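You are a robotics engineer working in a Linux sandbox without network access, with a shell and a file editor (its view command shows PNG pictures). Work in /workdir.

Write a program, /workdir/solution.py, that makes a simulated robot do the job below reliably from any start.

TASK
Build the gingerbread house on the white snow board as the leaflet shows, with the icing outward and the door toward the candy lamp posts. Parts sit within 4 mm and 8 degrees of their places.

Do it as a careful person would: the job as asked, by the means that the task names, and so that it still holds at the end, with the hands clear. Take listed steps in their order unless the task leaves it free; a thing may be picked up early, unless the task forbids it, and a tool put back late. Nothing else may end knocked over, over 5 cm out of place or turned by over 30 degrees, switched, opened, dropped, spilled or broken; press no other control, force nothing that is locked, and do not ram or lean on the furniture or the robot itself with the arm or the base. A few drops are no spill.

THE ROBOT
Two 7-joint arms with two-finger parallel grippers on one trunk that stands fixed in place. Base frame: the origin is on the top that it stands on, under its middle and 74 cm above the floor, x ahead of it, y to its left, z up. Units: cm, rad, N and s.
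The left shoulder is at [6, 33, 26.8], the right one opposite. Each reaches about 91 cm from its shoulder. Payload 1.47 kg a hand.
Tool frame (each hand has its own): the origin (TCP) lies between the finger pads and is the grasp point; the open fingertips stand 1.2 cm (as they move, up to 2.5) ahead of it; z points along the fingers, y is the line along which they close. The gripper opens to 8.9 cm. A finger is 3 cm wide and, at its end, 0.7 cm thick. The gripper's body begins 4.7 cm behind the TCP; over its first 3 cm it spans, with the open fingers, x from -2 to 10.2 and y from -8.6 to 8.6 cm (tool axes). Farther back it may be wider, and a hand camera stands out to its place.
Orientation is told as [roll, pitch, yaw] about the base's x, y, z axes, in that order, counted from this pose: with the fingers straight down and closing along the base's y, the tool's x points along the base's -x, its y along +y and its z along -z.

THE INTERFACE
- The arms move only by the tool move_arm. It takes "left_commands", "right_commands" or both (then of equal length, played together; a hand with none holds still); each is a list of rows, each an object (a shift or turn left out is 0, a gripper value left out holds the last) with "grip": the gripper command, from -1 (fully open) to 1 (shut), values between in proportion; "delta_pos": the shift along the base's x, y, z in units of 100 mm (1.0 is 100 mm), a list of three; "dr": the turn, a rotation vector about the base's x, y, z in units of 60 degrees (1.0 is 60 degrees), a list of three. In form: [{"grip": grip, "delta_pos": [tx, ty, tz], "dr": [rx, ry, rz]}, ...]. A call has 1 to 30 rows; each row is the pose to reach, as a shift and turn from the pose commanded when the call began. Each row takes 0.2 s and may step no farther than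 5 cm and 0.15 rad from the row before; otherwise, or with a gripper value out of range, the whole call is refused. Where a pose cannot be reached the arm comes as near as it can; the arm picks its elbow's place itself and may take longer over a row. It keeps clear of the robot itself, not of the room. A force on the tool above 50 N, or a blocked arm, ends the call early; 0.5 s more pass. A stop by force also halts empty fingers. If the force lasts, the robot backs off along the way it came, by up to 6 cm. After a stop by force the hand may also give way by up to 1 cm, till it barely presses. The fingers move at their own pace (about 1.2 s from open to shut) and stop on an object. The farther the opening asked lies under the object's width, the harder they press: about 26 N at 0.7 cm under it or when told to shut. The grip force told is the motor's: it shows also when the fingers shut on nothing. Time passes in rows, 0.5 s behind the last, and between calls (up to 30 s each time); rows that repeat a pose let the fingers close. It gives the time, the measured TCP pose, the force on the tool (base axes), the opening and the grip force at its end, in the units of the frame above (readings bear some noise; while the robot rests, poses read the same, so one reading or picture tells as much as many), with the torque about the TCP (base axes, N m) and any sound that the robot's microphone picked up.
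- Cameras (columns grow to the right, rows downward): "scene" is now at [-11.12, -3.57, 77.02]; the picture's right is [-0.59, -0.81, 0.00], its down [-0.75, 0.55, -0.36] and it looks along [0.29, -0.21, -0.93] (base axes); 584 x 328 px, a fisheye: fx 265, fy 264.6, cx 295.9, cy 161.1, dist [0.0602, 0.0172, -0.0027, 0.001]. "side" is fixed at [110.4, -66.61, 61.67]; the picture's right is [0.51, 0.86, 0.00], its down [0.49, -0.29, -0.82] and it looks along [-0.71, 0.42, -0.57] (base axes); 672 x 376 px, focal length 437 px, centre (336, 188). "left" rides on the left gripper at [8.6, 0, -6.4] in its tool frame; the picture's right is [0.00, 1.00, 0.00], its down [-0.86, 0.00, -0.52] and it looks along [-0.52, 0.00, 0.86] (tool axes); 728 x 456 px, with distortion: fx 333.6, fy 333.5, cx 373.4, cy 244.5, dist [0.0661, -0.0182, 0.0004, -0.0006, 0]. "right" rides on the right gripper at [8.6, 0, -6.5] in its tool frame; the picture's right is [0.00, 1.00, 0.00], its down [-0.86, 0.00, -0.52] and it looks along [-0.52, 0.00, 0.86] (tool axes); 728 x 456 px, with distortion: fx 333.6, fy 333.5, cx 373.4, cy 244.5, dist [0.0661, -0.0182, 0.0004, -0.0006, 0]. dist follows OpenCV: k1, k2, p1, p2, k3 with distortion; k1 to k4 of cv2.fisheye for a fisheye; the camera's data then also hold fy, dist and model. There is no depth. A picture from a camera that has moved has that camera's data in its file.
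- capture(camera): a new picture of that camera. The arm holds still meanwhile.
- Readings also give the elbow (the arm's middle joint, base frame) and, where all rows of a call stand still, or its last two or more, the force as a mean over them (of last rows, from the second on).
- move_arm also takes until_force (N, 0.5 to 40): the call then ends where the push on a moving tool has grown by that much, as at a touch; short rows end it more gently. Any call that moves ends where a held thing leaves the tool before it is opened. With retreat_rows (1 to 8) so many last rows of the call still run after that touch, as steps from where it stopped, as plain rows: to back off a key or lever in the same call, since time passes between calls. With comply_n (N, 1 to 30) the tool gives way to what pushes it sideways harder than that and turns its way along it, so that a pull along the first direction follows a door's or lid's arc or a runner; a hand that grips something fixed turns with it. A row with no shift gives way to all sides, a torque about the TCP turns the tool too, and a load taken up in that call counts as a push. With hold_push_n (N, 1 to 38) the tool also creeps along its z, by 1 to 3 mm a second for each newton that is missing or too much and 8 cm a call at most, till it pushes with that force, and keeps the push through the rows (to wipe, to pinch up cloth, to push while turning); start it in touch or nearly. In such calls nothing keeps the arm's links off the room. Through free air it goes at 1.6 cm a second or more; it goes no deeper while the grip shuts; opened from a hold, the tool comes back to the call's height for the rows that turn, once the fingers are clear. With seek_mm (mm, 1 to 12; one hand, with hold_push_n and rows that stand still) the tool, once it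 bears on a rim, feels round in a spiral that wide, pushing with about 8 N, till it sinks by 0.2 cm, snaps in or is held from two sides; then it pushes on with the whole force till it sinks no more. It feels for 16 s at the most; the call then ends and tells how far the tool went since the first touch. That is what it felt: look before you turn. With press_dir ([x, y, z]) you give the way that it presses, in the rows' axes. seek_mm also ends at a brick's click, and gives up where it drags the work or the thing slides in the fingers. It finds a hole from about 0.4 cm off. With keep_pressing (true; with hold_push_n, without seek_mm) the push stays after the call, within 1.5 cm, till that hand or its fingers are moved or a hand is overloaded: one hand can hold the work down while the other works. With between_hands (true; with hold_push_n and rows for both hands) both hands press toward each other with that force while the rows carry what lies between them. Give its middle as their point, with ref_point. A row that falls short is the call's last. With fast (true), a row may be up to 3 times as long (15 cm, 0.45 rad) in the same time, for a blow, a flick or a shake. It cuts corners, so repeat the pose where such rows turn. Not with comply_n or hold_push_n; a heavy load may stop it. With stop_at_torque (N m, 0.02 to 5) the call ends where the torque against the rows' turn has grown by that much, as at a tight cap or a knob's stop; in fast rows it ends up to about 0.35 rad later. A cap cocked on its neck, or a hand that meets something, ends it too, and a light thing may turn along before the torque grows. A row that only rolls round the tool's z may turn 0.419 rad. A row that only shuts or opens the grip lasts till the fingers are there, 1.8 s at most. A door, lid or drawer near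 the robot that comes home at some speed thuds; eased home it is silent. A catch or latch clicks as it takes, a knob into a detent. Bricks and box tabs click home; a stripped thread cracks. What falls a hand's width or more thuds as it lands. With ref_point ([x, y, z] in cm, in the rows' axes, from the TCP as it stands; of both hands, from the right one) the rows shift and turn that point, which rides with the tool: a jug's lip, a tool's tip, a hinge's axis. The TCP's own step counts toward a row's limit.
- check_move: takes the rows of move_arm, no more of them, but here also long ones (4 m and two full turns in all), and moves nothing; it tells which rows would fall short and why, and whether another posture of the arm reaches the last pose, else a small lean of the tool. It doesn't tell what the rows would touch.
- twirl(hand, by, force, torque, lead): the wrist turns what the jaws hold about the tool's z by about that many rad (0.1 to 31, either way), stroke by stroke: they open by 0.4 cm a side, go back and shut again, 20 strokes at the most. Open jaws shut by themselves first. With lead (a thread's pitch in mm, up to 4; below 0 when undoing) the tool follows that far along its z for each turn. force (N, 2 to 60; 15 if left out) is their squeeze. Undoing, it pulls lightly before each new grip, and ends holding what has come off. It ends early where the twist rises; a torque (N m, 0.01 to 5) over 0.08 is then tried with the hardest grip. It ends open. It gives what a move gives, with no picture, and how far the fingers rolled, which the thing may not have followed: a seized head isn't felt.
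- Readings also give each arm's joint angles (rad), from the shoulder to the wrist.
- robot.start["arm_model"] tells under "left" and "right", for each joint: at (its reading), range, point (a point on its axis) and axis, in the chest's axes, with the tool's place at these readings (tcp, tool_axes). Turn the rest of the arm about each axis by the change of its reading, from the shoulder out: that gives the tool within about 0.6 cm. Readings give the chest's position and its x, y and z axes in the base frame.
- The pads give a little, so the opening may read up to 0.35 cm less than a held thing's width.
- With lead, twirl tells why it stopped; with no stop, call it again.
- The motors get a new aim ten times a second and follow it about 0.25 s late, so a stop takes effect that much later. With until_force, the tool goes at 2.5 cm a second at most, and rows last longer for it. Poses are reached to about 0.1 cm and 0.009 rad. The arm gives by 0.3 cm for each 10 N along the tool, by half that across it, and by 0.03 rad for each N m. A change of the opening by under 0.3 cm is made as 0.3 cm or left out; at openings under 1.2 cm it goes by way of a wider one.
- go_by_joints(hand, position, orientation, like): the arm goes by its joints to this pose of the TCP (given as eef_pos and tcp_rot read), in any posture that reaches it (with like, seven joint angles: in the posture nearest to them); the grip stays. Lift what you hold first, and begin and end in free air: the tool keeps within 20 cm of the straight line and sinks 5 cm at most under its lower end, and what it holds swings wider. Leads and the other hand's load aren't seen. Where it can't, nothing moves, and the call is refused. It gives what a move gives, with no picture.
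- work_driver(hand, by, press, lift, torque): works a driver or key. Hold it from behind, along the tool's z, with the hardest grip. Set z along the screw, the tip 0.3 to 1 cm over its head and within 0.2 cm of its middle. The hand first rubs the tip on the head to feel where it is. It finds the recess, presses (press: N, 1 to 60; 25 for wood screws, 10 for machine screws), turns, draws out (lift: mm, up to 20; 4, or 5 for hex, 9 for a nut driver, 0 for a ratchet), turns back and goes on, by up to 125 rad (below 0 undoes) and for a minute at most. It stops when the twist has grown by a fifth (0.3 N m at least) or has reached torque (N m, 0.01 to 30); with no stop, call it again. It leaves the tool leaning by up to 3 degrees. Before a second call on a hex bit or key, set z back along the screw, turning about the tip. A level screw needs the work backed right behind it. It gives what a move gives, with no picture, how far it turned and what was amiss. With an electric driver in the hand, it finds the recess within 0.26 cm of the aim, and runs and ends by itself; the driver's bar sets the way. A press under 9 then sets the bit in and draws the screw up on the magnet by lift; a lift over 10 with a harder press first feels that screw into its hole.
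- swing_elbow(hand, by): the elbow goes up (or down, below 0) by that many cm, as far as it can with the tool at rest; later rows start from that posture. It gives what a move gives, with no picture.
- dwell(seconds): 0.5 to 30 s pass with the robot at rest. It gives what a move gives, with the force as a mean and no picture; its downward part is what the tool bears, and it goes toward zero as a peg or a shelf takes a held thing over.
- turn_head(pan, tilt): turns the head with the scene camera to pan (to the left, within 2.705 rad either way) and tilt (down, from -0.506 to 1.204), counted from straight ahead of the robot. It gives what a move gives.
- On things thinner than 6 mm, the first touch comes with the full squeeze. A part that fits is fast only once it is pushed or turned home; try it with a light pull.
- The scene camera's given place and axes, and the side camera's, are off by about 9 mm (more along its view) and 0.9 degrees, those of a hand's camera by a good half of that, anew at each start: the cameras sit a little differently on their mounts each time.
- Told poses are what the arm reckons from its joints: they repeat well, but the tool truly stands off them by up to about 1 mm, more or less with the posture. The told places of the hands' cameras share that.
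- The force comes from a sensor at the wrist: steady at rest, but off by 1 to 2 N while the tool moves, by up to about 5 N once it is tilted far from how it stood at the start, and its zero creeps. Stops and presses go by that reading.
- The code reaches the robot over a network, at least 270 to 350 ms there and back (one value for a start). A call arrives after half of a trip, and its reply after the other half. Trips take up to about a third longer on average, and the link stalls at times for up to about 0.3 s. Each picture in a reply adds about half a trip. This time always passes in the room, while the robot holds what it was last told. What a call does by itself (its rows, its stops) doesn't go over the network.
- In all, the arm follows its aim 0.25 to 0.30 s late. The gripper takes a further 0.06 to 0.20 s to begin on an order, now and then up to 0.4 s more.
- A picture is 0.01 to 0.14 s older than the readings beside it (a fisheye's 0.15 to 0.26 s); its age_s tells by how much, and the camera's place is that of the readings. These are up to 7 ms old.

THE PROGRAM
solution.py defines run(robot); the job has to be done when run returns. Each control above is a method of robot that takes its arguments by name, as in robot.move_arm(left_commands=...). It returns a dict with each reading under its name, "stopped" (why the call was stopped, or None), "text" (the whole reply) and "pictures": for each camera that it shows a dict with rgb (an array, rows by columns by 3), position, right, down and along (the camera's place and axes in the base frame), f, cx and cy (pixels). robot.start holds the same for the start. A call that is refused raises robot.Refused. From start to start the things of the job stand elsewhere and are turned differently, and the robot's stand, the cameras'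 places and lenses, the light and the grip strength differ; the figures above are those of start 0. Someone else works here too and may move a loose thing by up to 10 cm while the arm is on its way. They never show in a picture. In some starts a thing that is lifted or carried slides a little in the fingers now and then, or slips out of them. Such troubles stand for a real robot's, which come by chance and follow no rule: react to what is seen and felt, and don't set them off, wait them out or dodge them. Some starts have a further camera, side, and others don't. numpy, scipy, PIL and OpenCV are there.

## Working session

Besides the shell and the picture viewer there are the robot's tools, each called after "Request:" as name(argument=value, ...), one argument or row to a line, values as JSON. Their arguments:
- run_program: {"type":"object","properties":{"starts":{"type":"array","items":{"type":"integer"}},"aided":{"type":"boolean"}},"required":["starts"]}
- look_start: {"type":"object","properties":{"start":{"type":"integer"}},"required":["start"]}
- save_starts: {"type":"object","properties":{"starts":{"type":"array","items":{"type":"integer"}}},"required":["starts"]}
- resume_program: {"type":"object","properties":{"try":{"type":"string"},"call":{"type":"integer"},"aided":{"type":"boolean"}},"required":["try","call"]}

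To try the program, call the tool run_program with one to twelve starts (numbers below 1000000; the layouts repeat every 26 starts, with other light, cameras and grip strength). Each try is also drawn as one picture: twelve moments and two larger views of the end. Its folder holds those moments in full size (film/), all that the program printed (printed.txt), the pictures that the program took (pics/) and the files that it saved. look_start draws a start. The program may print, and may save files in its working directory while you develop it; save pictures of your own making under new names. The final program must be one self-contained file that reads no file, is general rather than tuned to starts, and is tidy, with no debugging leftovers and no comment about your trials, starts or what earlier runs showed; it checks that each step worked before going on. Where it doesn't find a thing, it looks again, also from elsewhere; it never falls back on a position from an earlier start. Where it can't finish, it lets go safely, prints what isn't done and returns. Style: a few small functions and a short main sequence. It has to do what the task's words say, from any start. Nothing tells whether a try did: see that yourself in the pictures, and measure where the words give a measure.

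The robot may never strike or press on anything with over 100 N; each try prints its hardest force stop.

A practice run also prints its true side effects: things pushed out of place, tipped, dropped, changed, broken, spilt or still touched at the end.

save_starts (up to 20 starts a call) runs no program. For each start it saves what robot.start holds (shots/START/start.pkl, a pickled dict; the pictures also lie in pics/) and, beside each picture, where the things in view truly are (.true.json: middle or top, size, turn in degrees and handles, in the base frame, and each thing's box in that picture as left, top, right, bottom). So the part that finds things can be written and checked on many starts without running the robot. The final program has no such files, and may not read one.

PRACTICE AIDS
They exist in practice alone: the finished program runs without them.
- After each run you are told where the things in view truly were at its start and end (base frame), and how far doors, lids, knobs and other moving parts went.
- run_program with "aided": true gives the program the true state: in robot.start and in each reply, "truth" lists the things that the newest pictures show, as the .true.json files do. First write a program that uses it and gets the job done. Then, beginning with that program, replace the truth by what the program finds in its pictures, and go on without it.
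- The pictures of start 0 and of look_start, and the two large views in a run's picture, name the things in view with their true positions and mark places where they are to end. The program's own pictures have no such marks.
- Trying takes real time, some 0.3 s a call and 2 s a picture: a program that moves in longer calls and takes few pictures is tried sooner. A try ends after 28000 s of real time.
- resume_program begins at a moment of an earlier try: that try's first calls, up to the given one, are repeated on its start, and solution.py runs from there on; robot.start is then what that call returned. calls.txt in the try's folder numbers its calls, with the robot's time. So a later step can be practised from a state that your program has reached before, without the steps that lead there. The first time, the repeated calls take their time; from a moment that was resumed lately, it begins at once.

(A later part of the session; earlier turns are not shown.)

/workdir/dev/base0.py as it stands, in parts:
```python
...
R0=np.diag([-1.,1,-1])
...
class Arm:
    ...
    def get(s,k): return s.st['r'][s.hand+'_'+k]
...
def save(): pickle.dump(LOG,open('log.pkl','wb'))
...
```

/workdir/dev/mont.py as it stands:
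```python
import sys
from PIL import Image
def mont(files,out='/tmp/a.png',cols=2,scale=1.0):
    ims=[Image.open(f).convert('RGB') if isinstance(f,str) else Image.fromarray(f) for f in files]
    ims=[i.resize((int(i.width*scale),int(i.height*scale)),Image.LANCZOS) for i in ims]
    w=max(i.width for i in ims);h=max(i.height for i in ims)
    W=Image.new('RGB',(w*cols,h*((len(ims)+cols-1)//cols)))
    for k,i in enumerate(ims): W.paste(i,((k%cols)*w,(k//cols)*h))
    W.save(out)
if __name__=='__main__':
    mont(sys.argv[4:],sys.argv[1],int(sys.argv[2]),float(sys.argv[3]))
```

View /tmp/a.png

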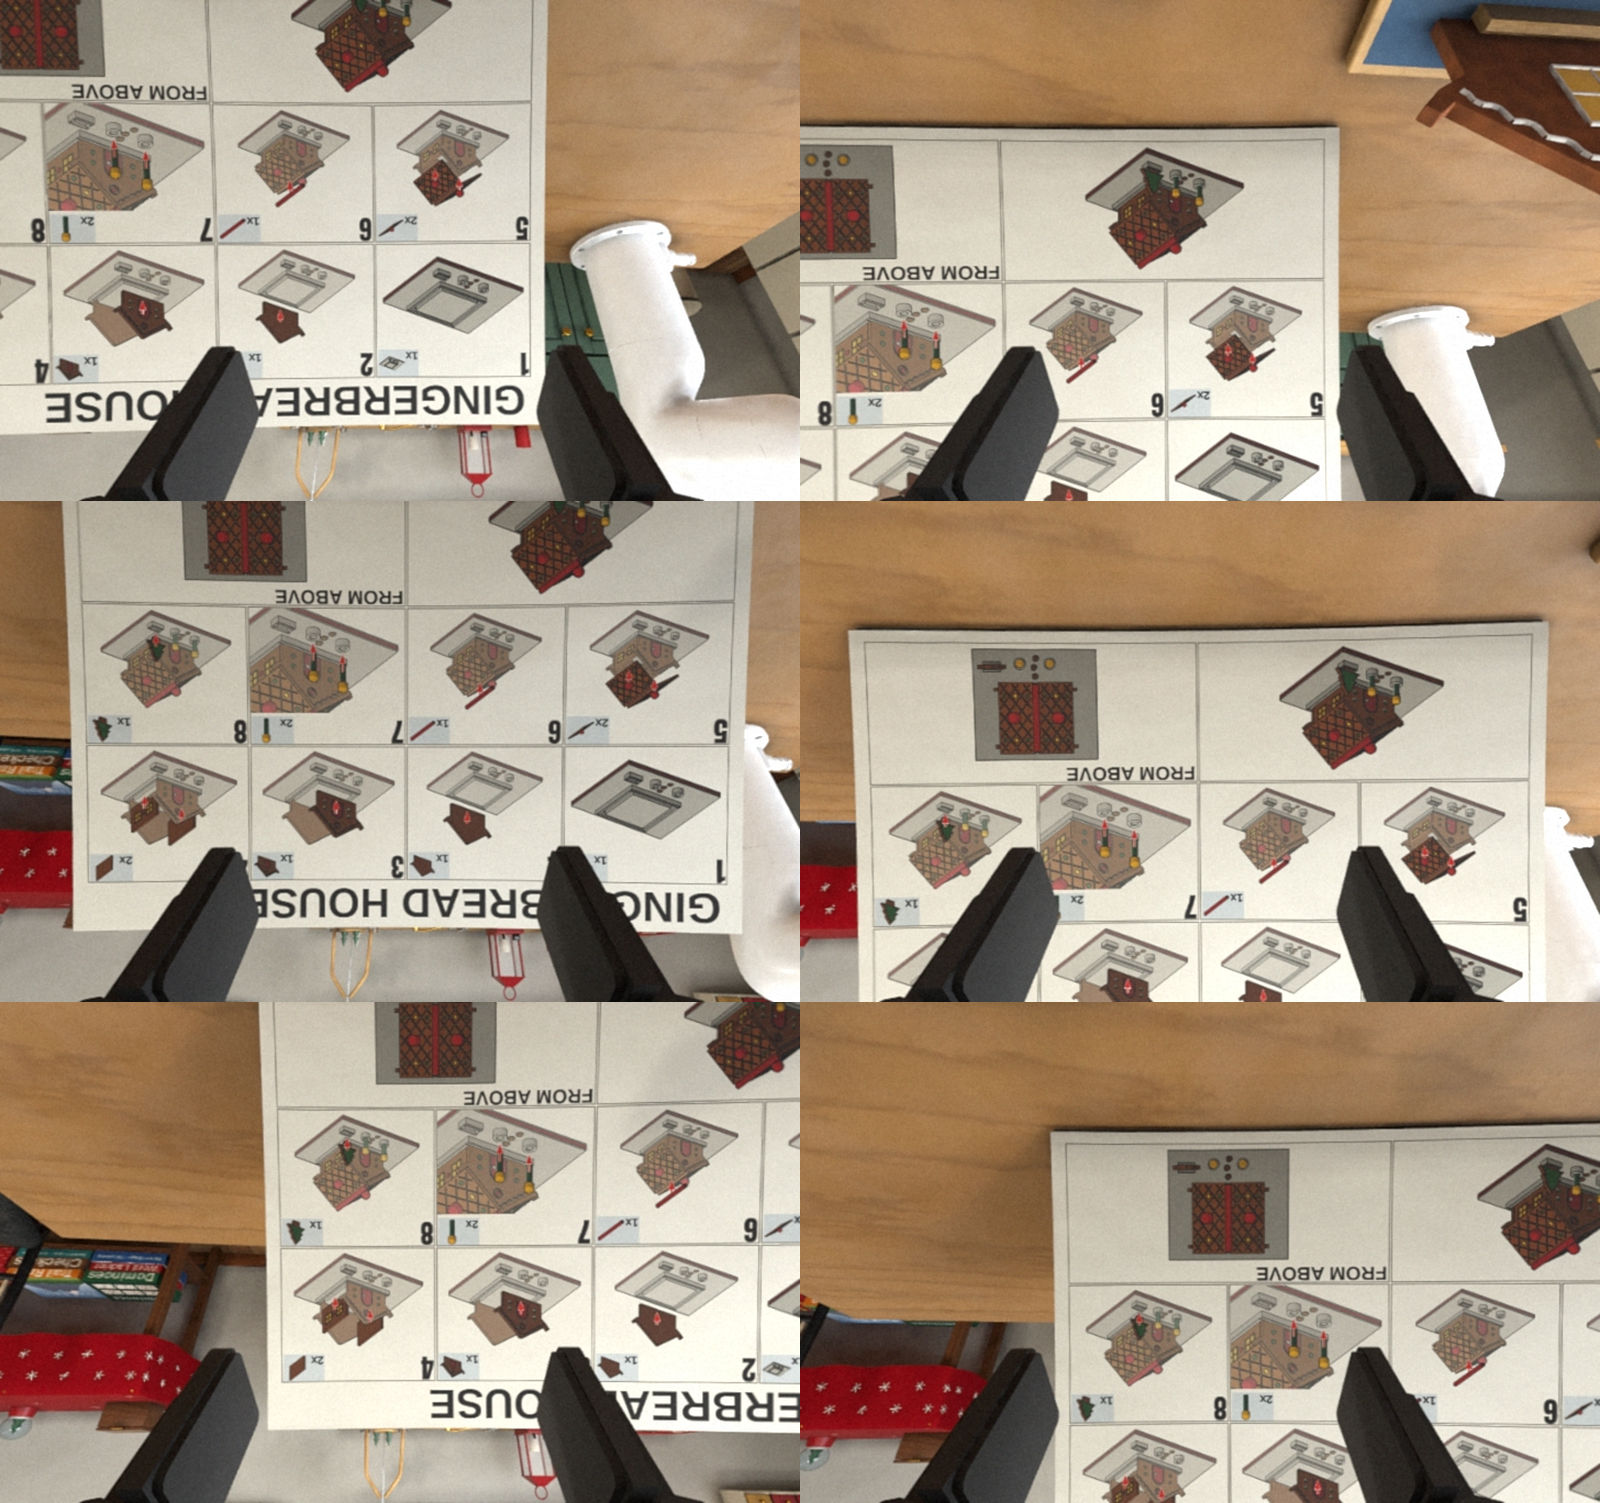

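View /tmp/b.png

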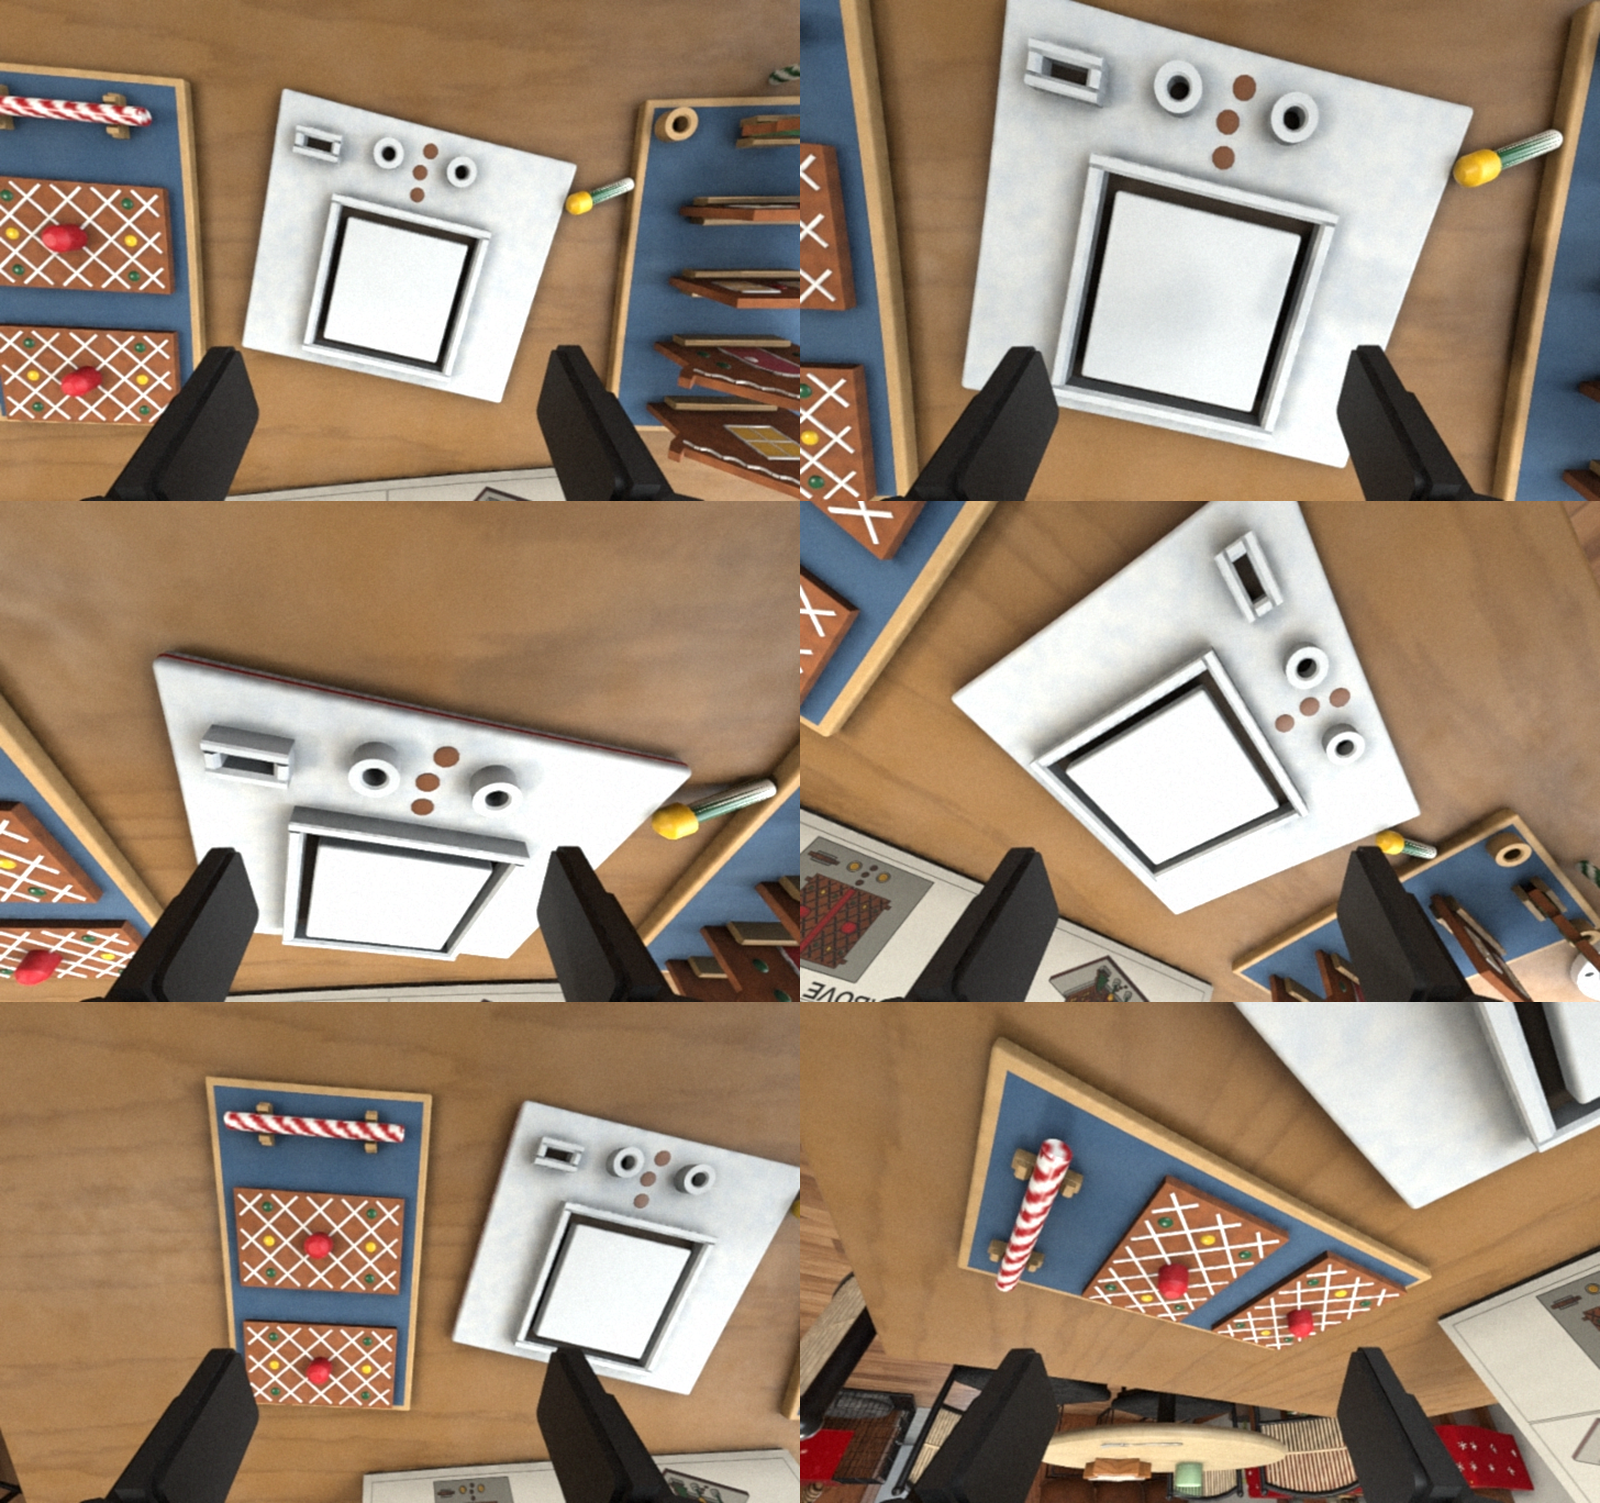

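View /tmp/c.png

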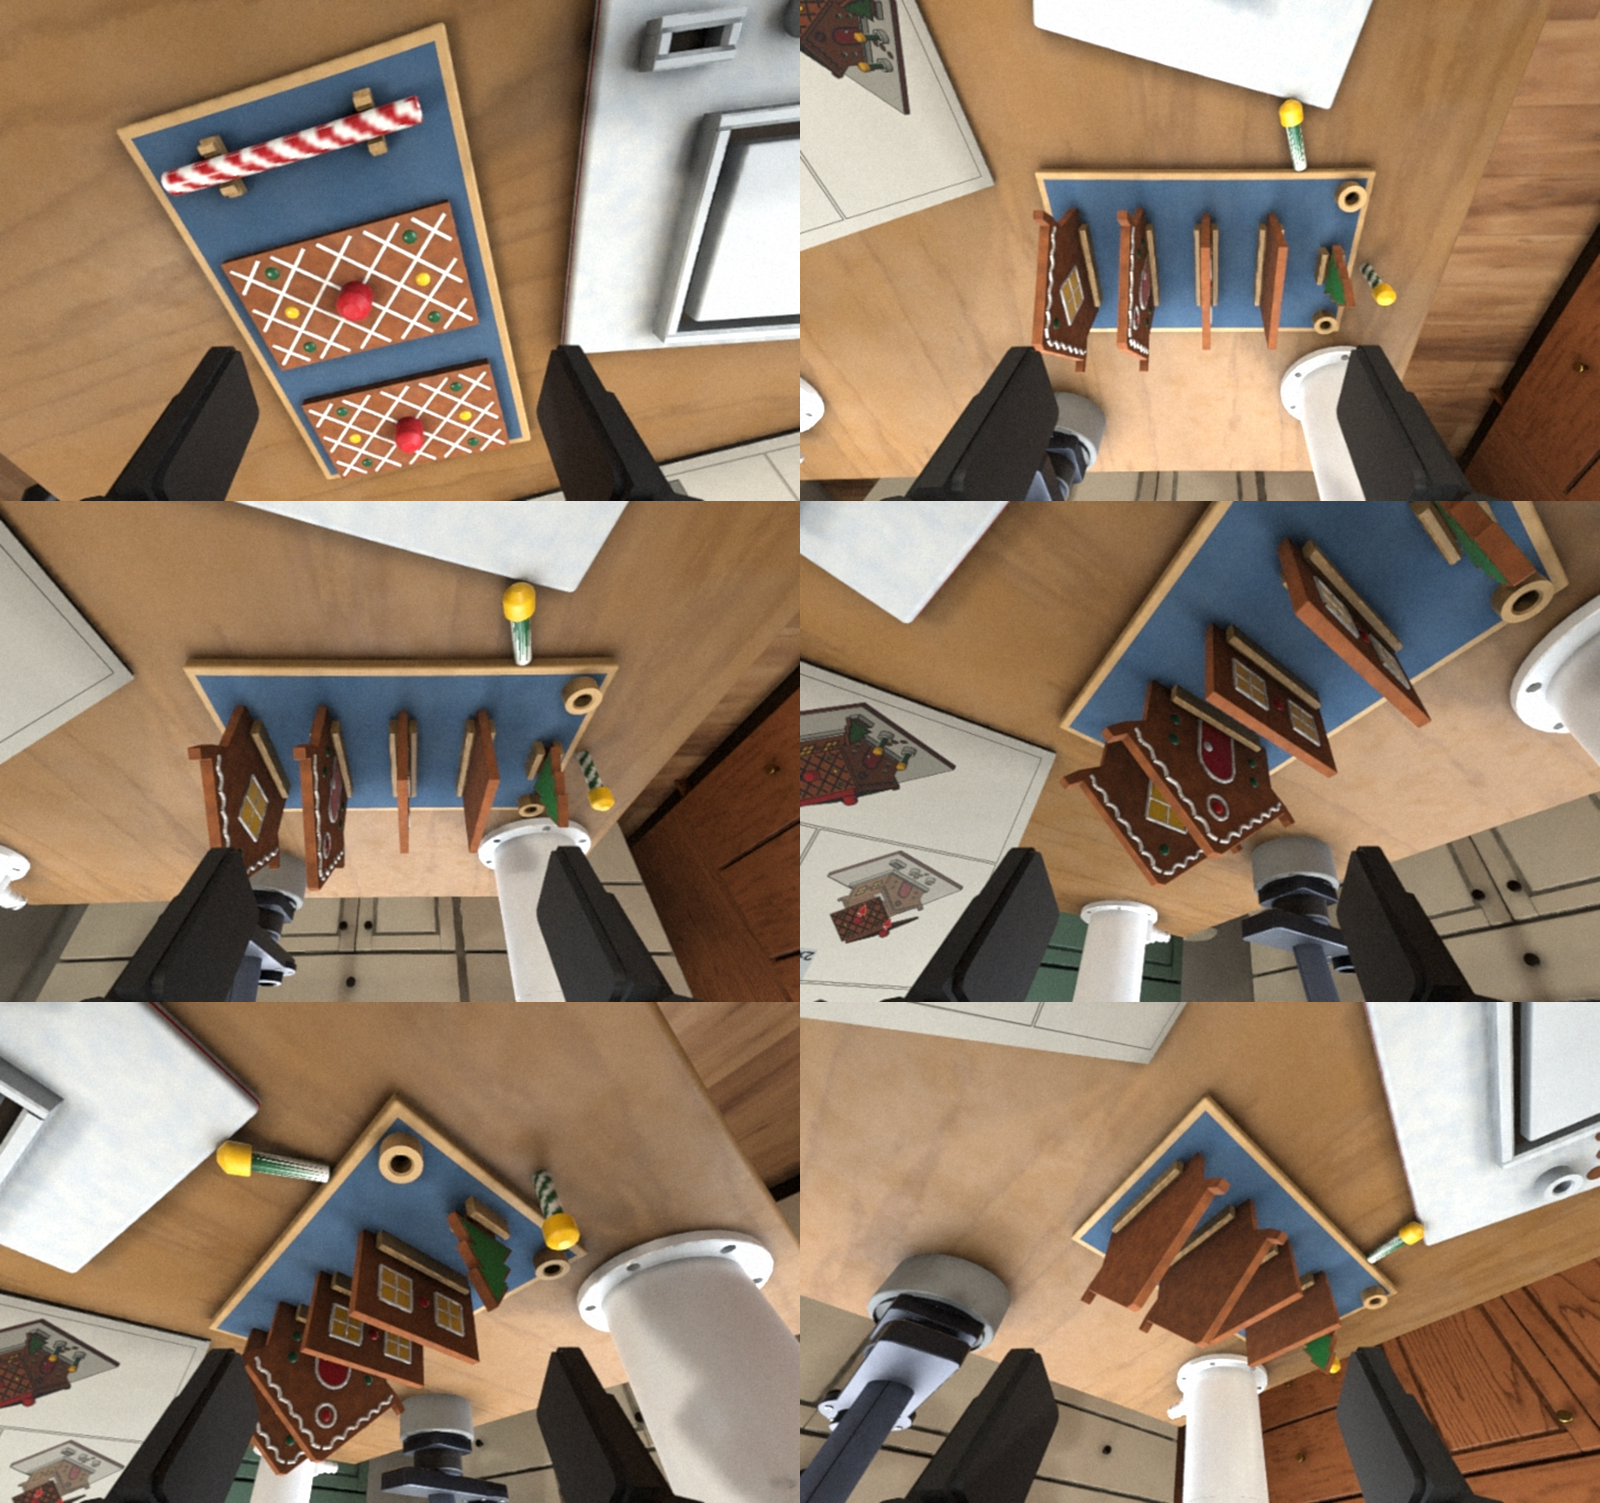

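```bash
cd /workdir/dev; cat > cam0.py <<'E'
import numpy as np, pickle, cv2
from scipy.spatial.transform import Rotation as Rot
np.set_printoptions(precision=3,suppress=True,linewidth=160)
class Cam:
    def __init__(s,p,corr=np.zeros(6)):
        s.rgb=p['rgb']; s.K=np.array([[p['f'],0,p['cx']],[0,p.get('fy',p['f']),p['cy']],[0,0,1]]); s.dist=np.array(p.get('dist',np.zeros(5)),float)
        R=np.array([p['right'],p['down'],p['along']]).T; u,_,v=np.linalg.svd(R); s.R0=u@v; s.c0=np.array(p['position'],float); s.set(corr)
    def set(s,corr):
        s.R=s.R0@Rot.from_rotvec(corr[3:6]).as_matrix(); s.c=s.c0+s.R0@corr[:3]
    def proj(s,X):
        P=(np.asarray(X,float)-s.c)@s.R; x=P[...,0]/P[...,2]; y=P[...,1]/P[...,2]; k1,k2,p1,p2,k3=s.dist
        r=x*x+y*y; g=1+k1*r+k2*r*r
        return np.stack([s.K[0,0]*(x*g+2*p1*x*y+p2*(r+2*x*x))+s.K[0,2],s.K[1,1]*(y*g+p1*(r+2*y*y)+2*p2*x*y)+s.K[1,2]],-1)
    def norm(s,uv):
        u=cv2.undistortPointsIter(np.asarray(uv,float).reshape(-1,1,2),s.K,s.dist,None,None,(3,30,1e-9)).reshape(-1,2)
        return np.c_[u,np.ones(len(u))]
    def ray(s,uv):
        d=s.norm(uv)@s.R.T; return d/np.linalg.norm(d,axis=1)[:,None]
    def plane(s,uv,z):
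        d=s.ray(uv); return s.c+d*((z-s.c[2])/d[:,2])[:,None]
E
cat > ba.py <<'E'
from cam0 import *
from scipy.optimize import least_squares
L=[r for r in pickle.load(open('../runs/004_start0/log.pkl','rb')) if 'right' in r['pictures']]
print(len(L),L[7]['truth'][0])
C=[Cam(r['pictures']['right']) for r in L]
sift=cv2.SIFT_create(contrastThreshold=.02,enable_precise_upscale=True)
F=[]
for c in C:
    m=np.full(c.rgb.shape[:2],255,np.uint8); m[300:,60:250]=0; m[300:,480:660]=0
    k,d=sift.detectAndCompute(cv2.cvtColor(c.rgb,cv2.COLOR_RGB2GRAY),m); F.append((c.norm([p.pt for p in k]),d))
M=[]
def epi(i,j,a,b):
    da=a@C[i].R.T; db=b@C[j].R.T; t=C[j].c-C[i].c; t/=np.linalg.norm(t)
    na=np.cross(t,da); nb=np.cross(t,db)
    return 333*np.sum(na*db,1)/np.sqrt((na**2).sum(1)+(nb**2).sum(1))
for i in range(len(C)):
    for j in range(i):
        mm=[(a.queryIdx,a.trainIdx) for a,b in cv2.BFMatcher().knnMatch(F[i][1],F[j][1],k=2) if a.distance<.7*b.distance]
        if len(mm)<8: continue
        mm=np.array(mm); a=F[i][0][mm[:,0]]; b=F[j][0][mm[:,1]]; ok=abs(epi(i,j,a,b))<12
        if ok.sum()>=8: M.append((i,j,a[ok],b[ok]))
print(len(M),sum(len(m[2]) for m in M))
def res(x,ind=False):
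    for k,c in enumerate(C): c.set(x[:6]+(x[6+6*k:12+6*k] if ind else 0))
    r=np.concatenate([epi(*m) for m in M])
    if ind: r=np.r_[r,(x[6:].reshape(-1,6)/[.03,.03,.03,.001,.001,.001]).ravel()*.3]
    return r
x=np.zeros(6); print(np.median(abs(res(x))))
for fs in (3,1,.4): x=least_squares(res,x,loss='cauchy',f_scale=fs,x_scale=[1,1,1,.03,.03,.03]).x; print(x,np.median(abs(res(x))))
x=np.r_[x,np.zeros(6*len(C))]
x=least_squares(res,x,args=(True,),loss='cauchy',f_scale=.4,x_scale=[1,1,1,.03,.03,.03]*(len(C)+1)).x
print(x.reshape(-1,6)*[1,1,1,57.3,57.3,57.3],np.median(abs(res(x,True))))
np.save('corr0.npy',x[:6])
E
python3 ba.py
```

```text
19 {'name': 'white snow board', 'centre': [50.2, -19.8, 1.2], 'size': [23.0, 21.0, 2.4], 'yaw': -14.0, 'tilt': 0, 'foot_top_z': [0.0, 2.4]}
68 6407
0.7101424202695269
[ 0.431 -0.008 -0.416 -0.005 -0.001  0.004] 0.23578883073542023
[ 0.432 -0.021 -0.406 -0.005 -0.001  0.004] 0.23521179945304205
[ 0.429 -0.04  -0.395 -0.006 -0.001  0.004] 0.23256683678911683
[[ 0.465  0.075 -0.41  -0.172 -0.058  0.204]
 [ 0.023 -0.118 -0.007 -0.205 -0.024 -0.001]
 [ 0.001 -0.096 -0.004 -0.152 -0.032  0.015]
 [-0.029  0.005  0.015  0.     0.029  0.004]
 [-0.011 -0.019 -0.016  0.058  0.021  0.023]
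 [-0.011  0.027  0.007  0.136  0.009 -0.011]
 [-0.021  0.025 -0.027  0.118 -0.    -0.003]
 [ 0.011  0.001 -0.016 -0.004  0.021 -0.01 ]
 [ 0.001 -0.    -0.004 -0.029  0.012 -0.025]
 [-0.015 -0.01   0.01  -0.011 -0.023 -0.008]
 [-0.015  0.023  0.006  0.031 -0.012 -0.033]
 [ 0.001 -0.017  0.023 -0.019 -0.051 -0.011]
 [ 0.005 -0.     0.003  0.03   0.002 -0.028]
 [ 0.012 -0.049  0.011 -0.012  0.012  0.036]
 [ 0.023  0.073 -0.024 -0.025  0.01  -0.002]
 [ 0.002 -0.005  0.005 -0.005  0.008  0.042]
 [ 0.007  0.     0.001 -0.018  0.003  0.014]
 [ 0.005 -0.002  0.01   0.014 -0.008  0.008]
 [ 0.003  0.03  -0.006 -0.029 -0.026  0.038]
 [ 0.002 -0.003  0.002  0.027  0.037 -0.043]] 0.13293475347444947
```

```bash
cd /workdir/dev; cat > rect.py <<'E'
from cam0 import *
from mont import mont
L=[r for r in pickle.load(open('../runs/004_start0/log.pkl','rb')) if 'right' in r['pictures']]
corr=np.load('corr0.npy')
C=[Cam(r['pictures']['right'],corr) for r in L]
def rect(c,o,ex,ey,xr,yr,s=30,grid=True):
    xs=np.arange(xr[0],xr[1],1/s); ys=np.arange(yr[1],yr[0],-1/s)
    X=np.array(o)+xs[None,:,None]*np.array(ex)+ys[:,None,None]*np.array(ey)
    uv=c.proj(X).astype(np.float32); im=cv2.remap(c.rgb,uv[...,0],uv[...,1],cv2.INTER_CUBIC)
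    if grid:
        ov=im.copy()
        for x in range(int(np.ceil(xr[0])),int(xr[1])+1):
            u=int(round((x-xr[0])*s)); cv2.line(ov,(u,0),(u,im.shape[0]),(0,255,255),1)
        for y in range(int(np.ceil(yr[0])),int(yr[1])+1):
            v=int(round((yr[1]-y)*s)); cv2.line(ov,(0,v),(im.shape[1],v),(0,255,255),1)
        im=cv2.addWeighted(im,.7,ov,.3,0)
        for x in range(int(np.ceil(xr[0])),int(xr[1])+1): cv2.putText(im,str(x),(int((x-xr[0])*s)+2,12),0,.4,(255,0,255),1)
        for y in range(int(np.ceil(yr[0])),int(yr[1])+1): cv2.putText(im,str(y),(2,int((yr[1]-y)*s)-2),0,.4,(255,0,255),1)
    return im
def ax(deg): a=np.radians(deg); return [np.cos(a),np.sin(a),0],[-np.sin(a),np.cos(a),0]
if __name__=='__main__':
    ex,ey=ax(-14)
    mont([rect(C[k],[50.2,-19.8,z],ex,ey,(-12.5,12.5),(-11.5,11.5),34) for k in (7,10) for z in (1.2,2.4)])
E
python3 rect.py
```

```text
(no output)
```

View /tmp/a.png

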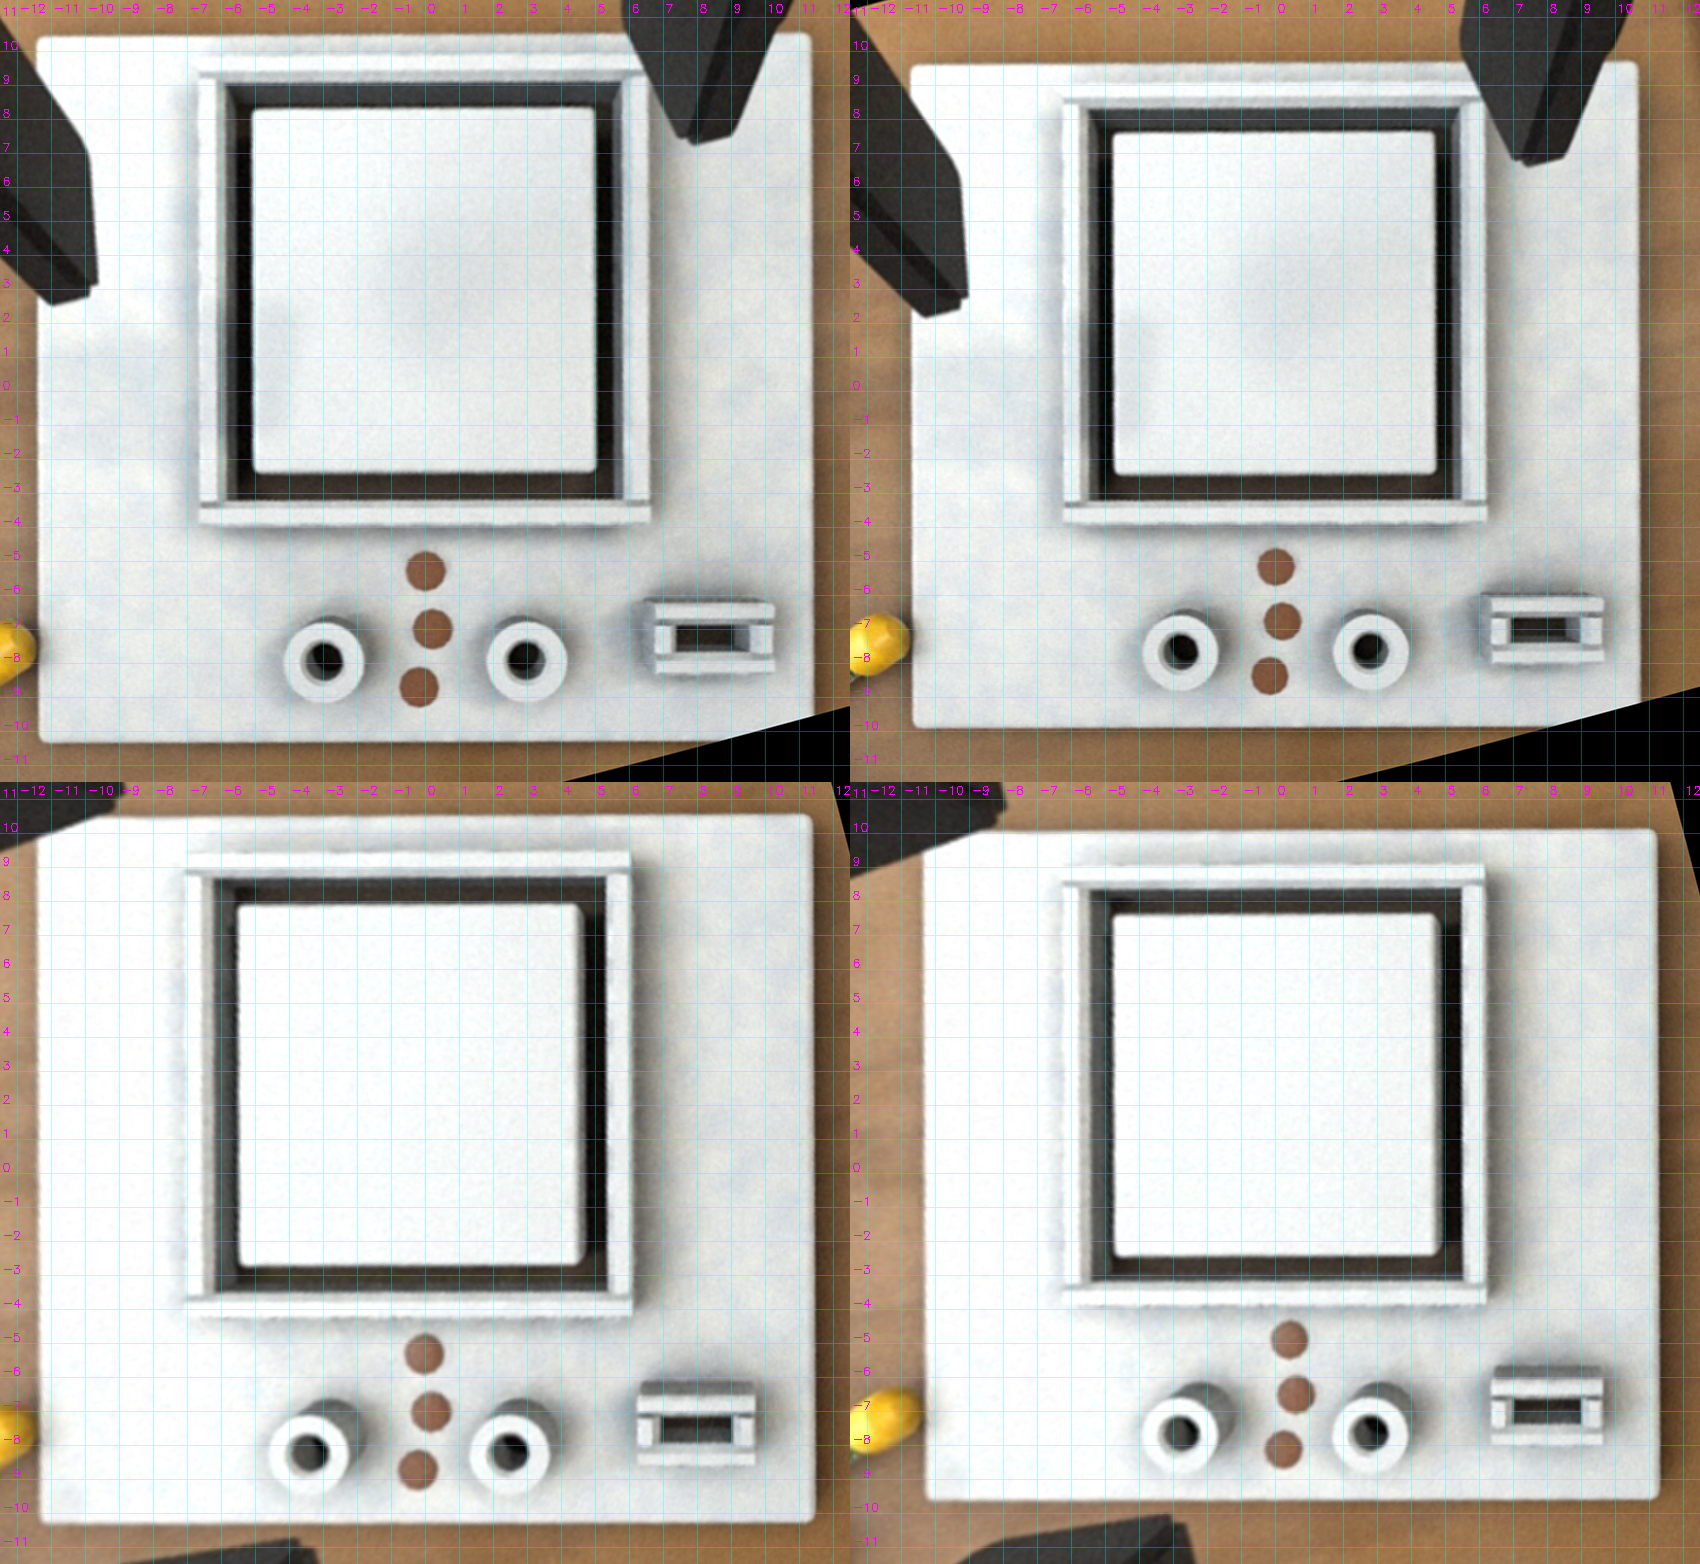

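```bash
cd /workdir/dev; python3 - <<'E'
from rect import *
ex=[1,0,0];ez=[0,0,1]
mont([rect(C[18],[23.5,-6.45,1],ex,ez,(-9,9),(-1,12),46),rect(C[16],[23.5,-12.75,1],ex,ez,(-9,9),(-1,12),46),rect(C[1],[23.5,-7.15,1],ex,ez,(-9,9),(-1,12),46),rect(C[17],[23.5,-23.95,1],ex,ez,(-9,9),(-1,12),46),rect(C[17],[23.5,-29.55,1],ex,ez,(-4.5,4.5),(-.5,7.5),75),rect(C[15],[23.5,-28.85,1],ex,ez,(-4.5,4.5),(-.5,7.5),75)])
E
```

```text
(no output)
```

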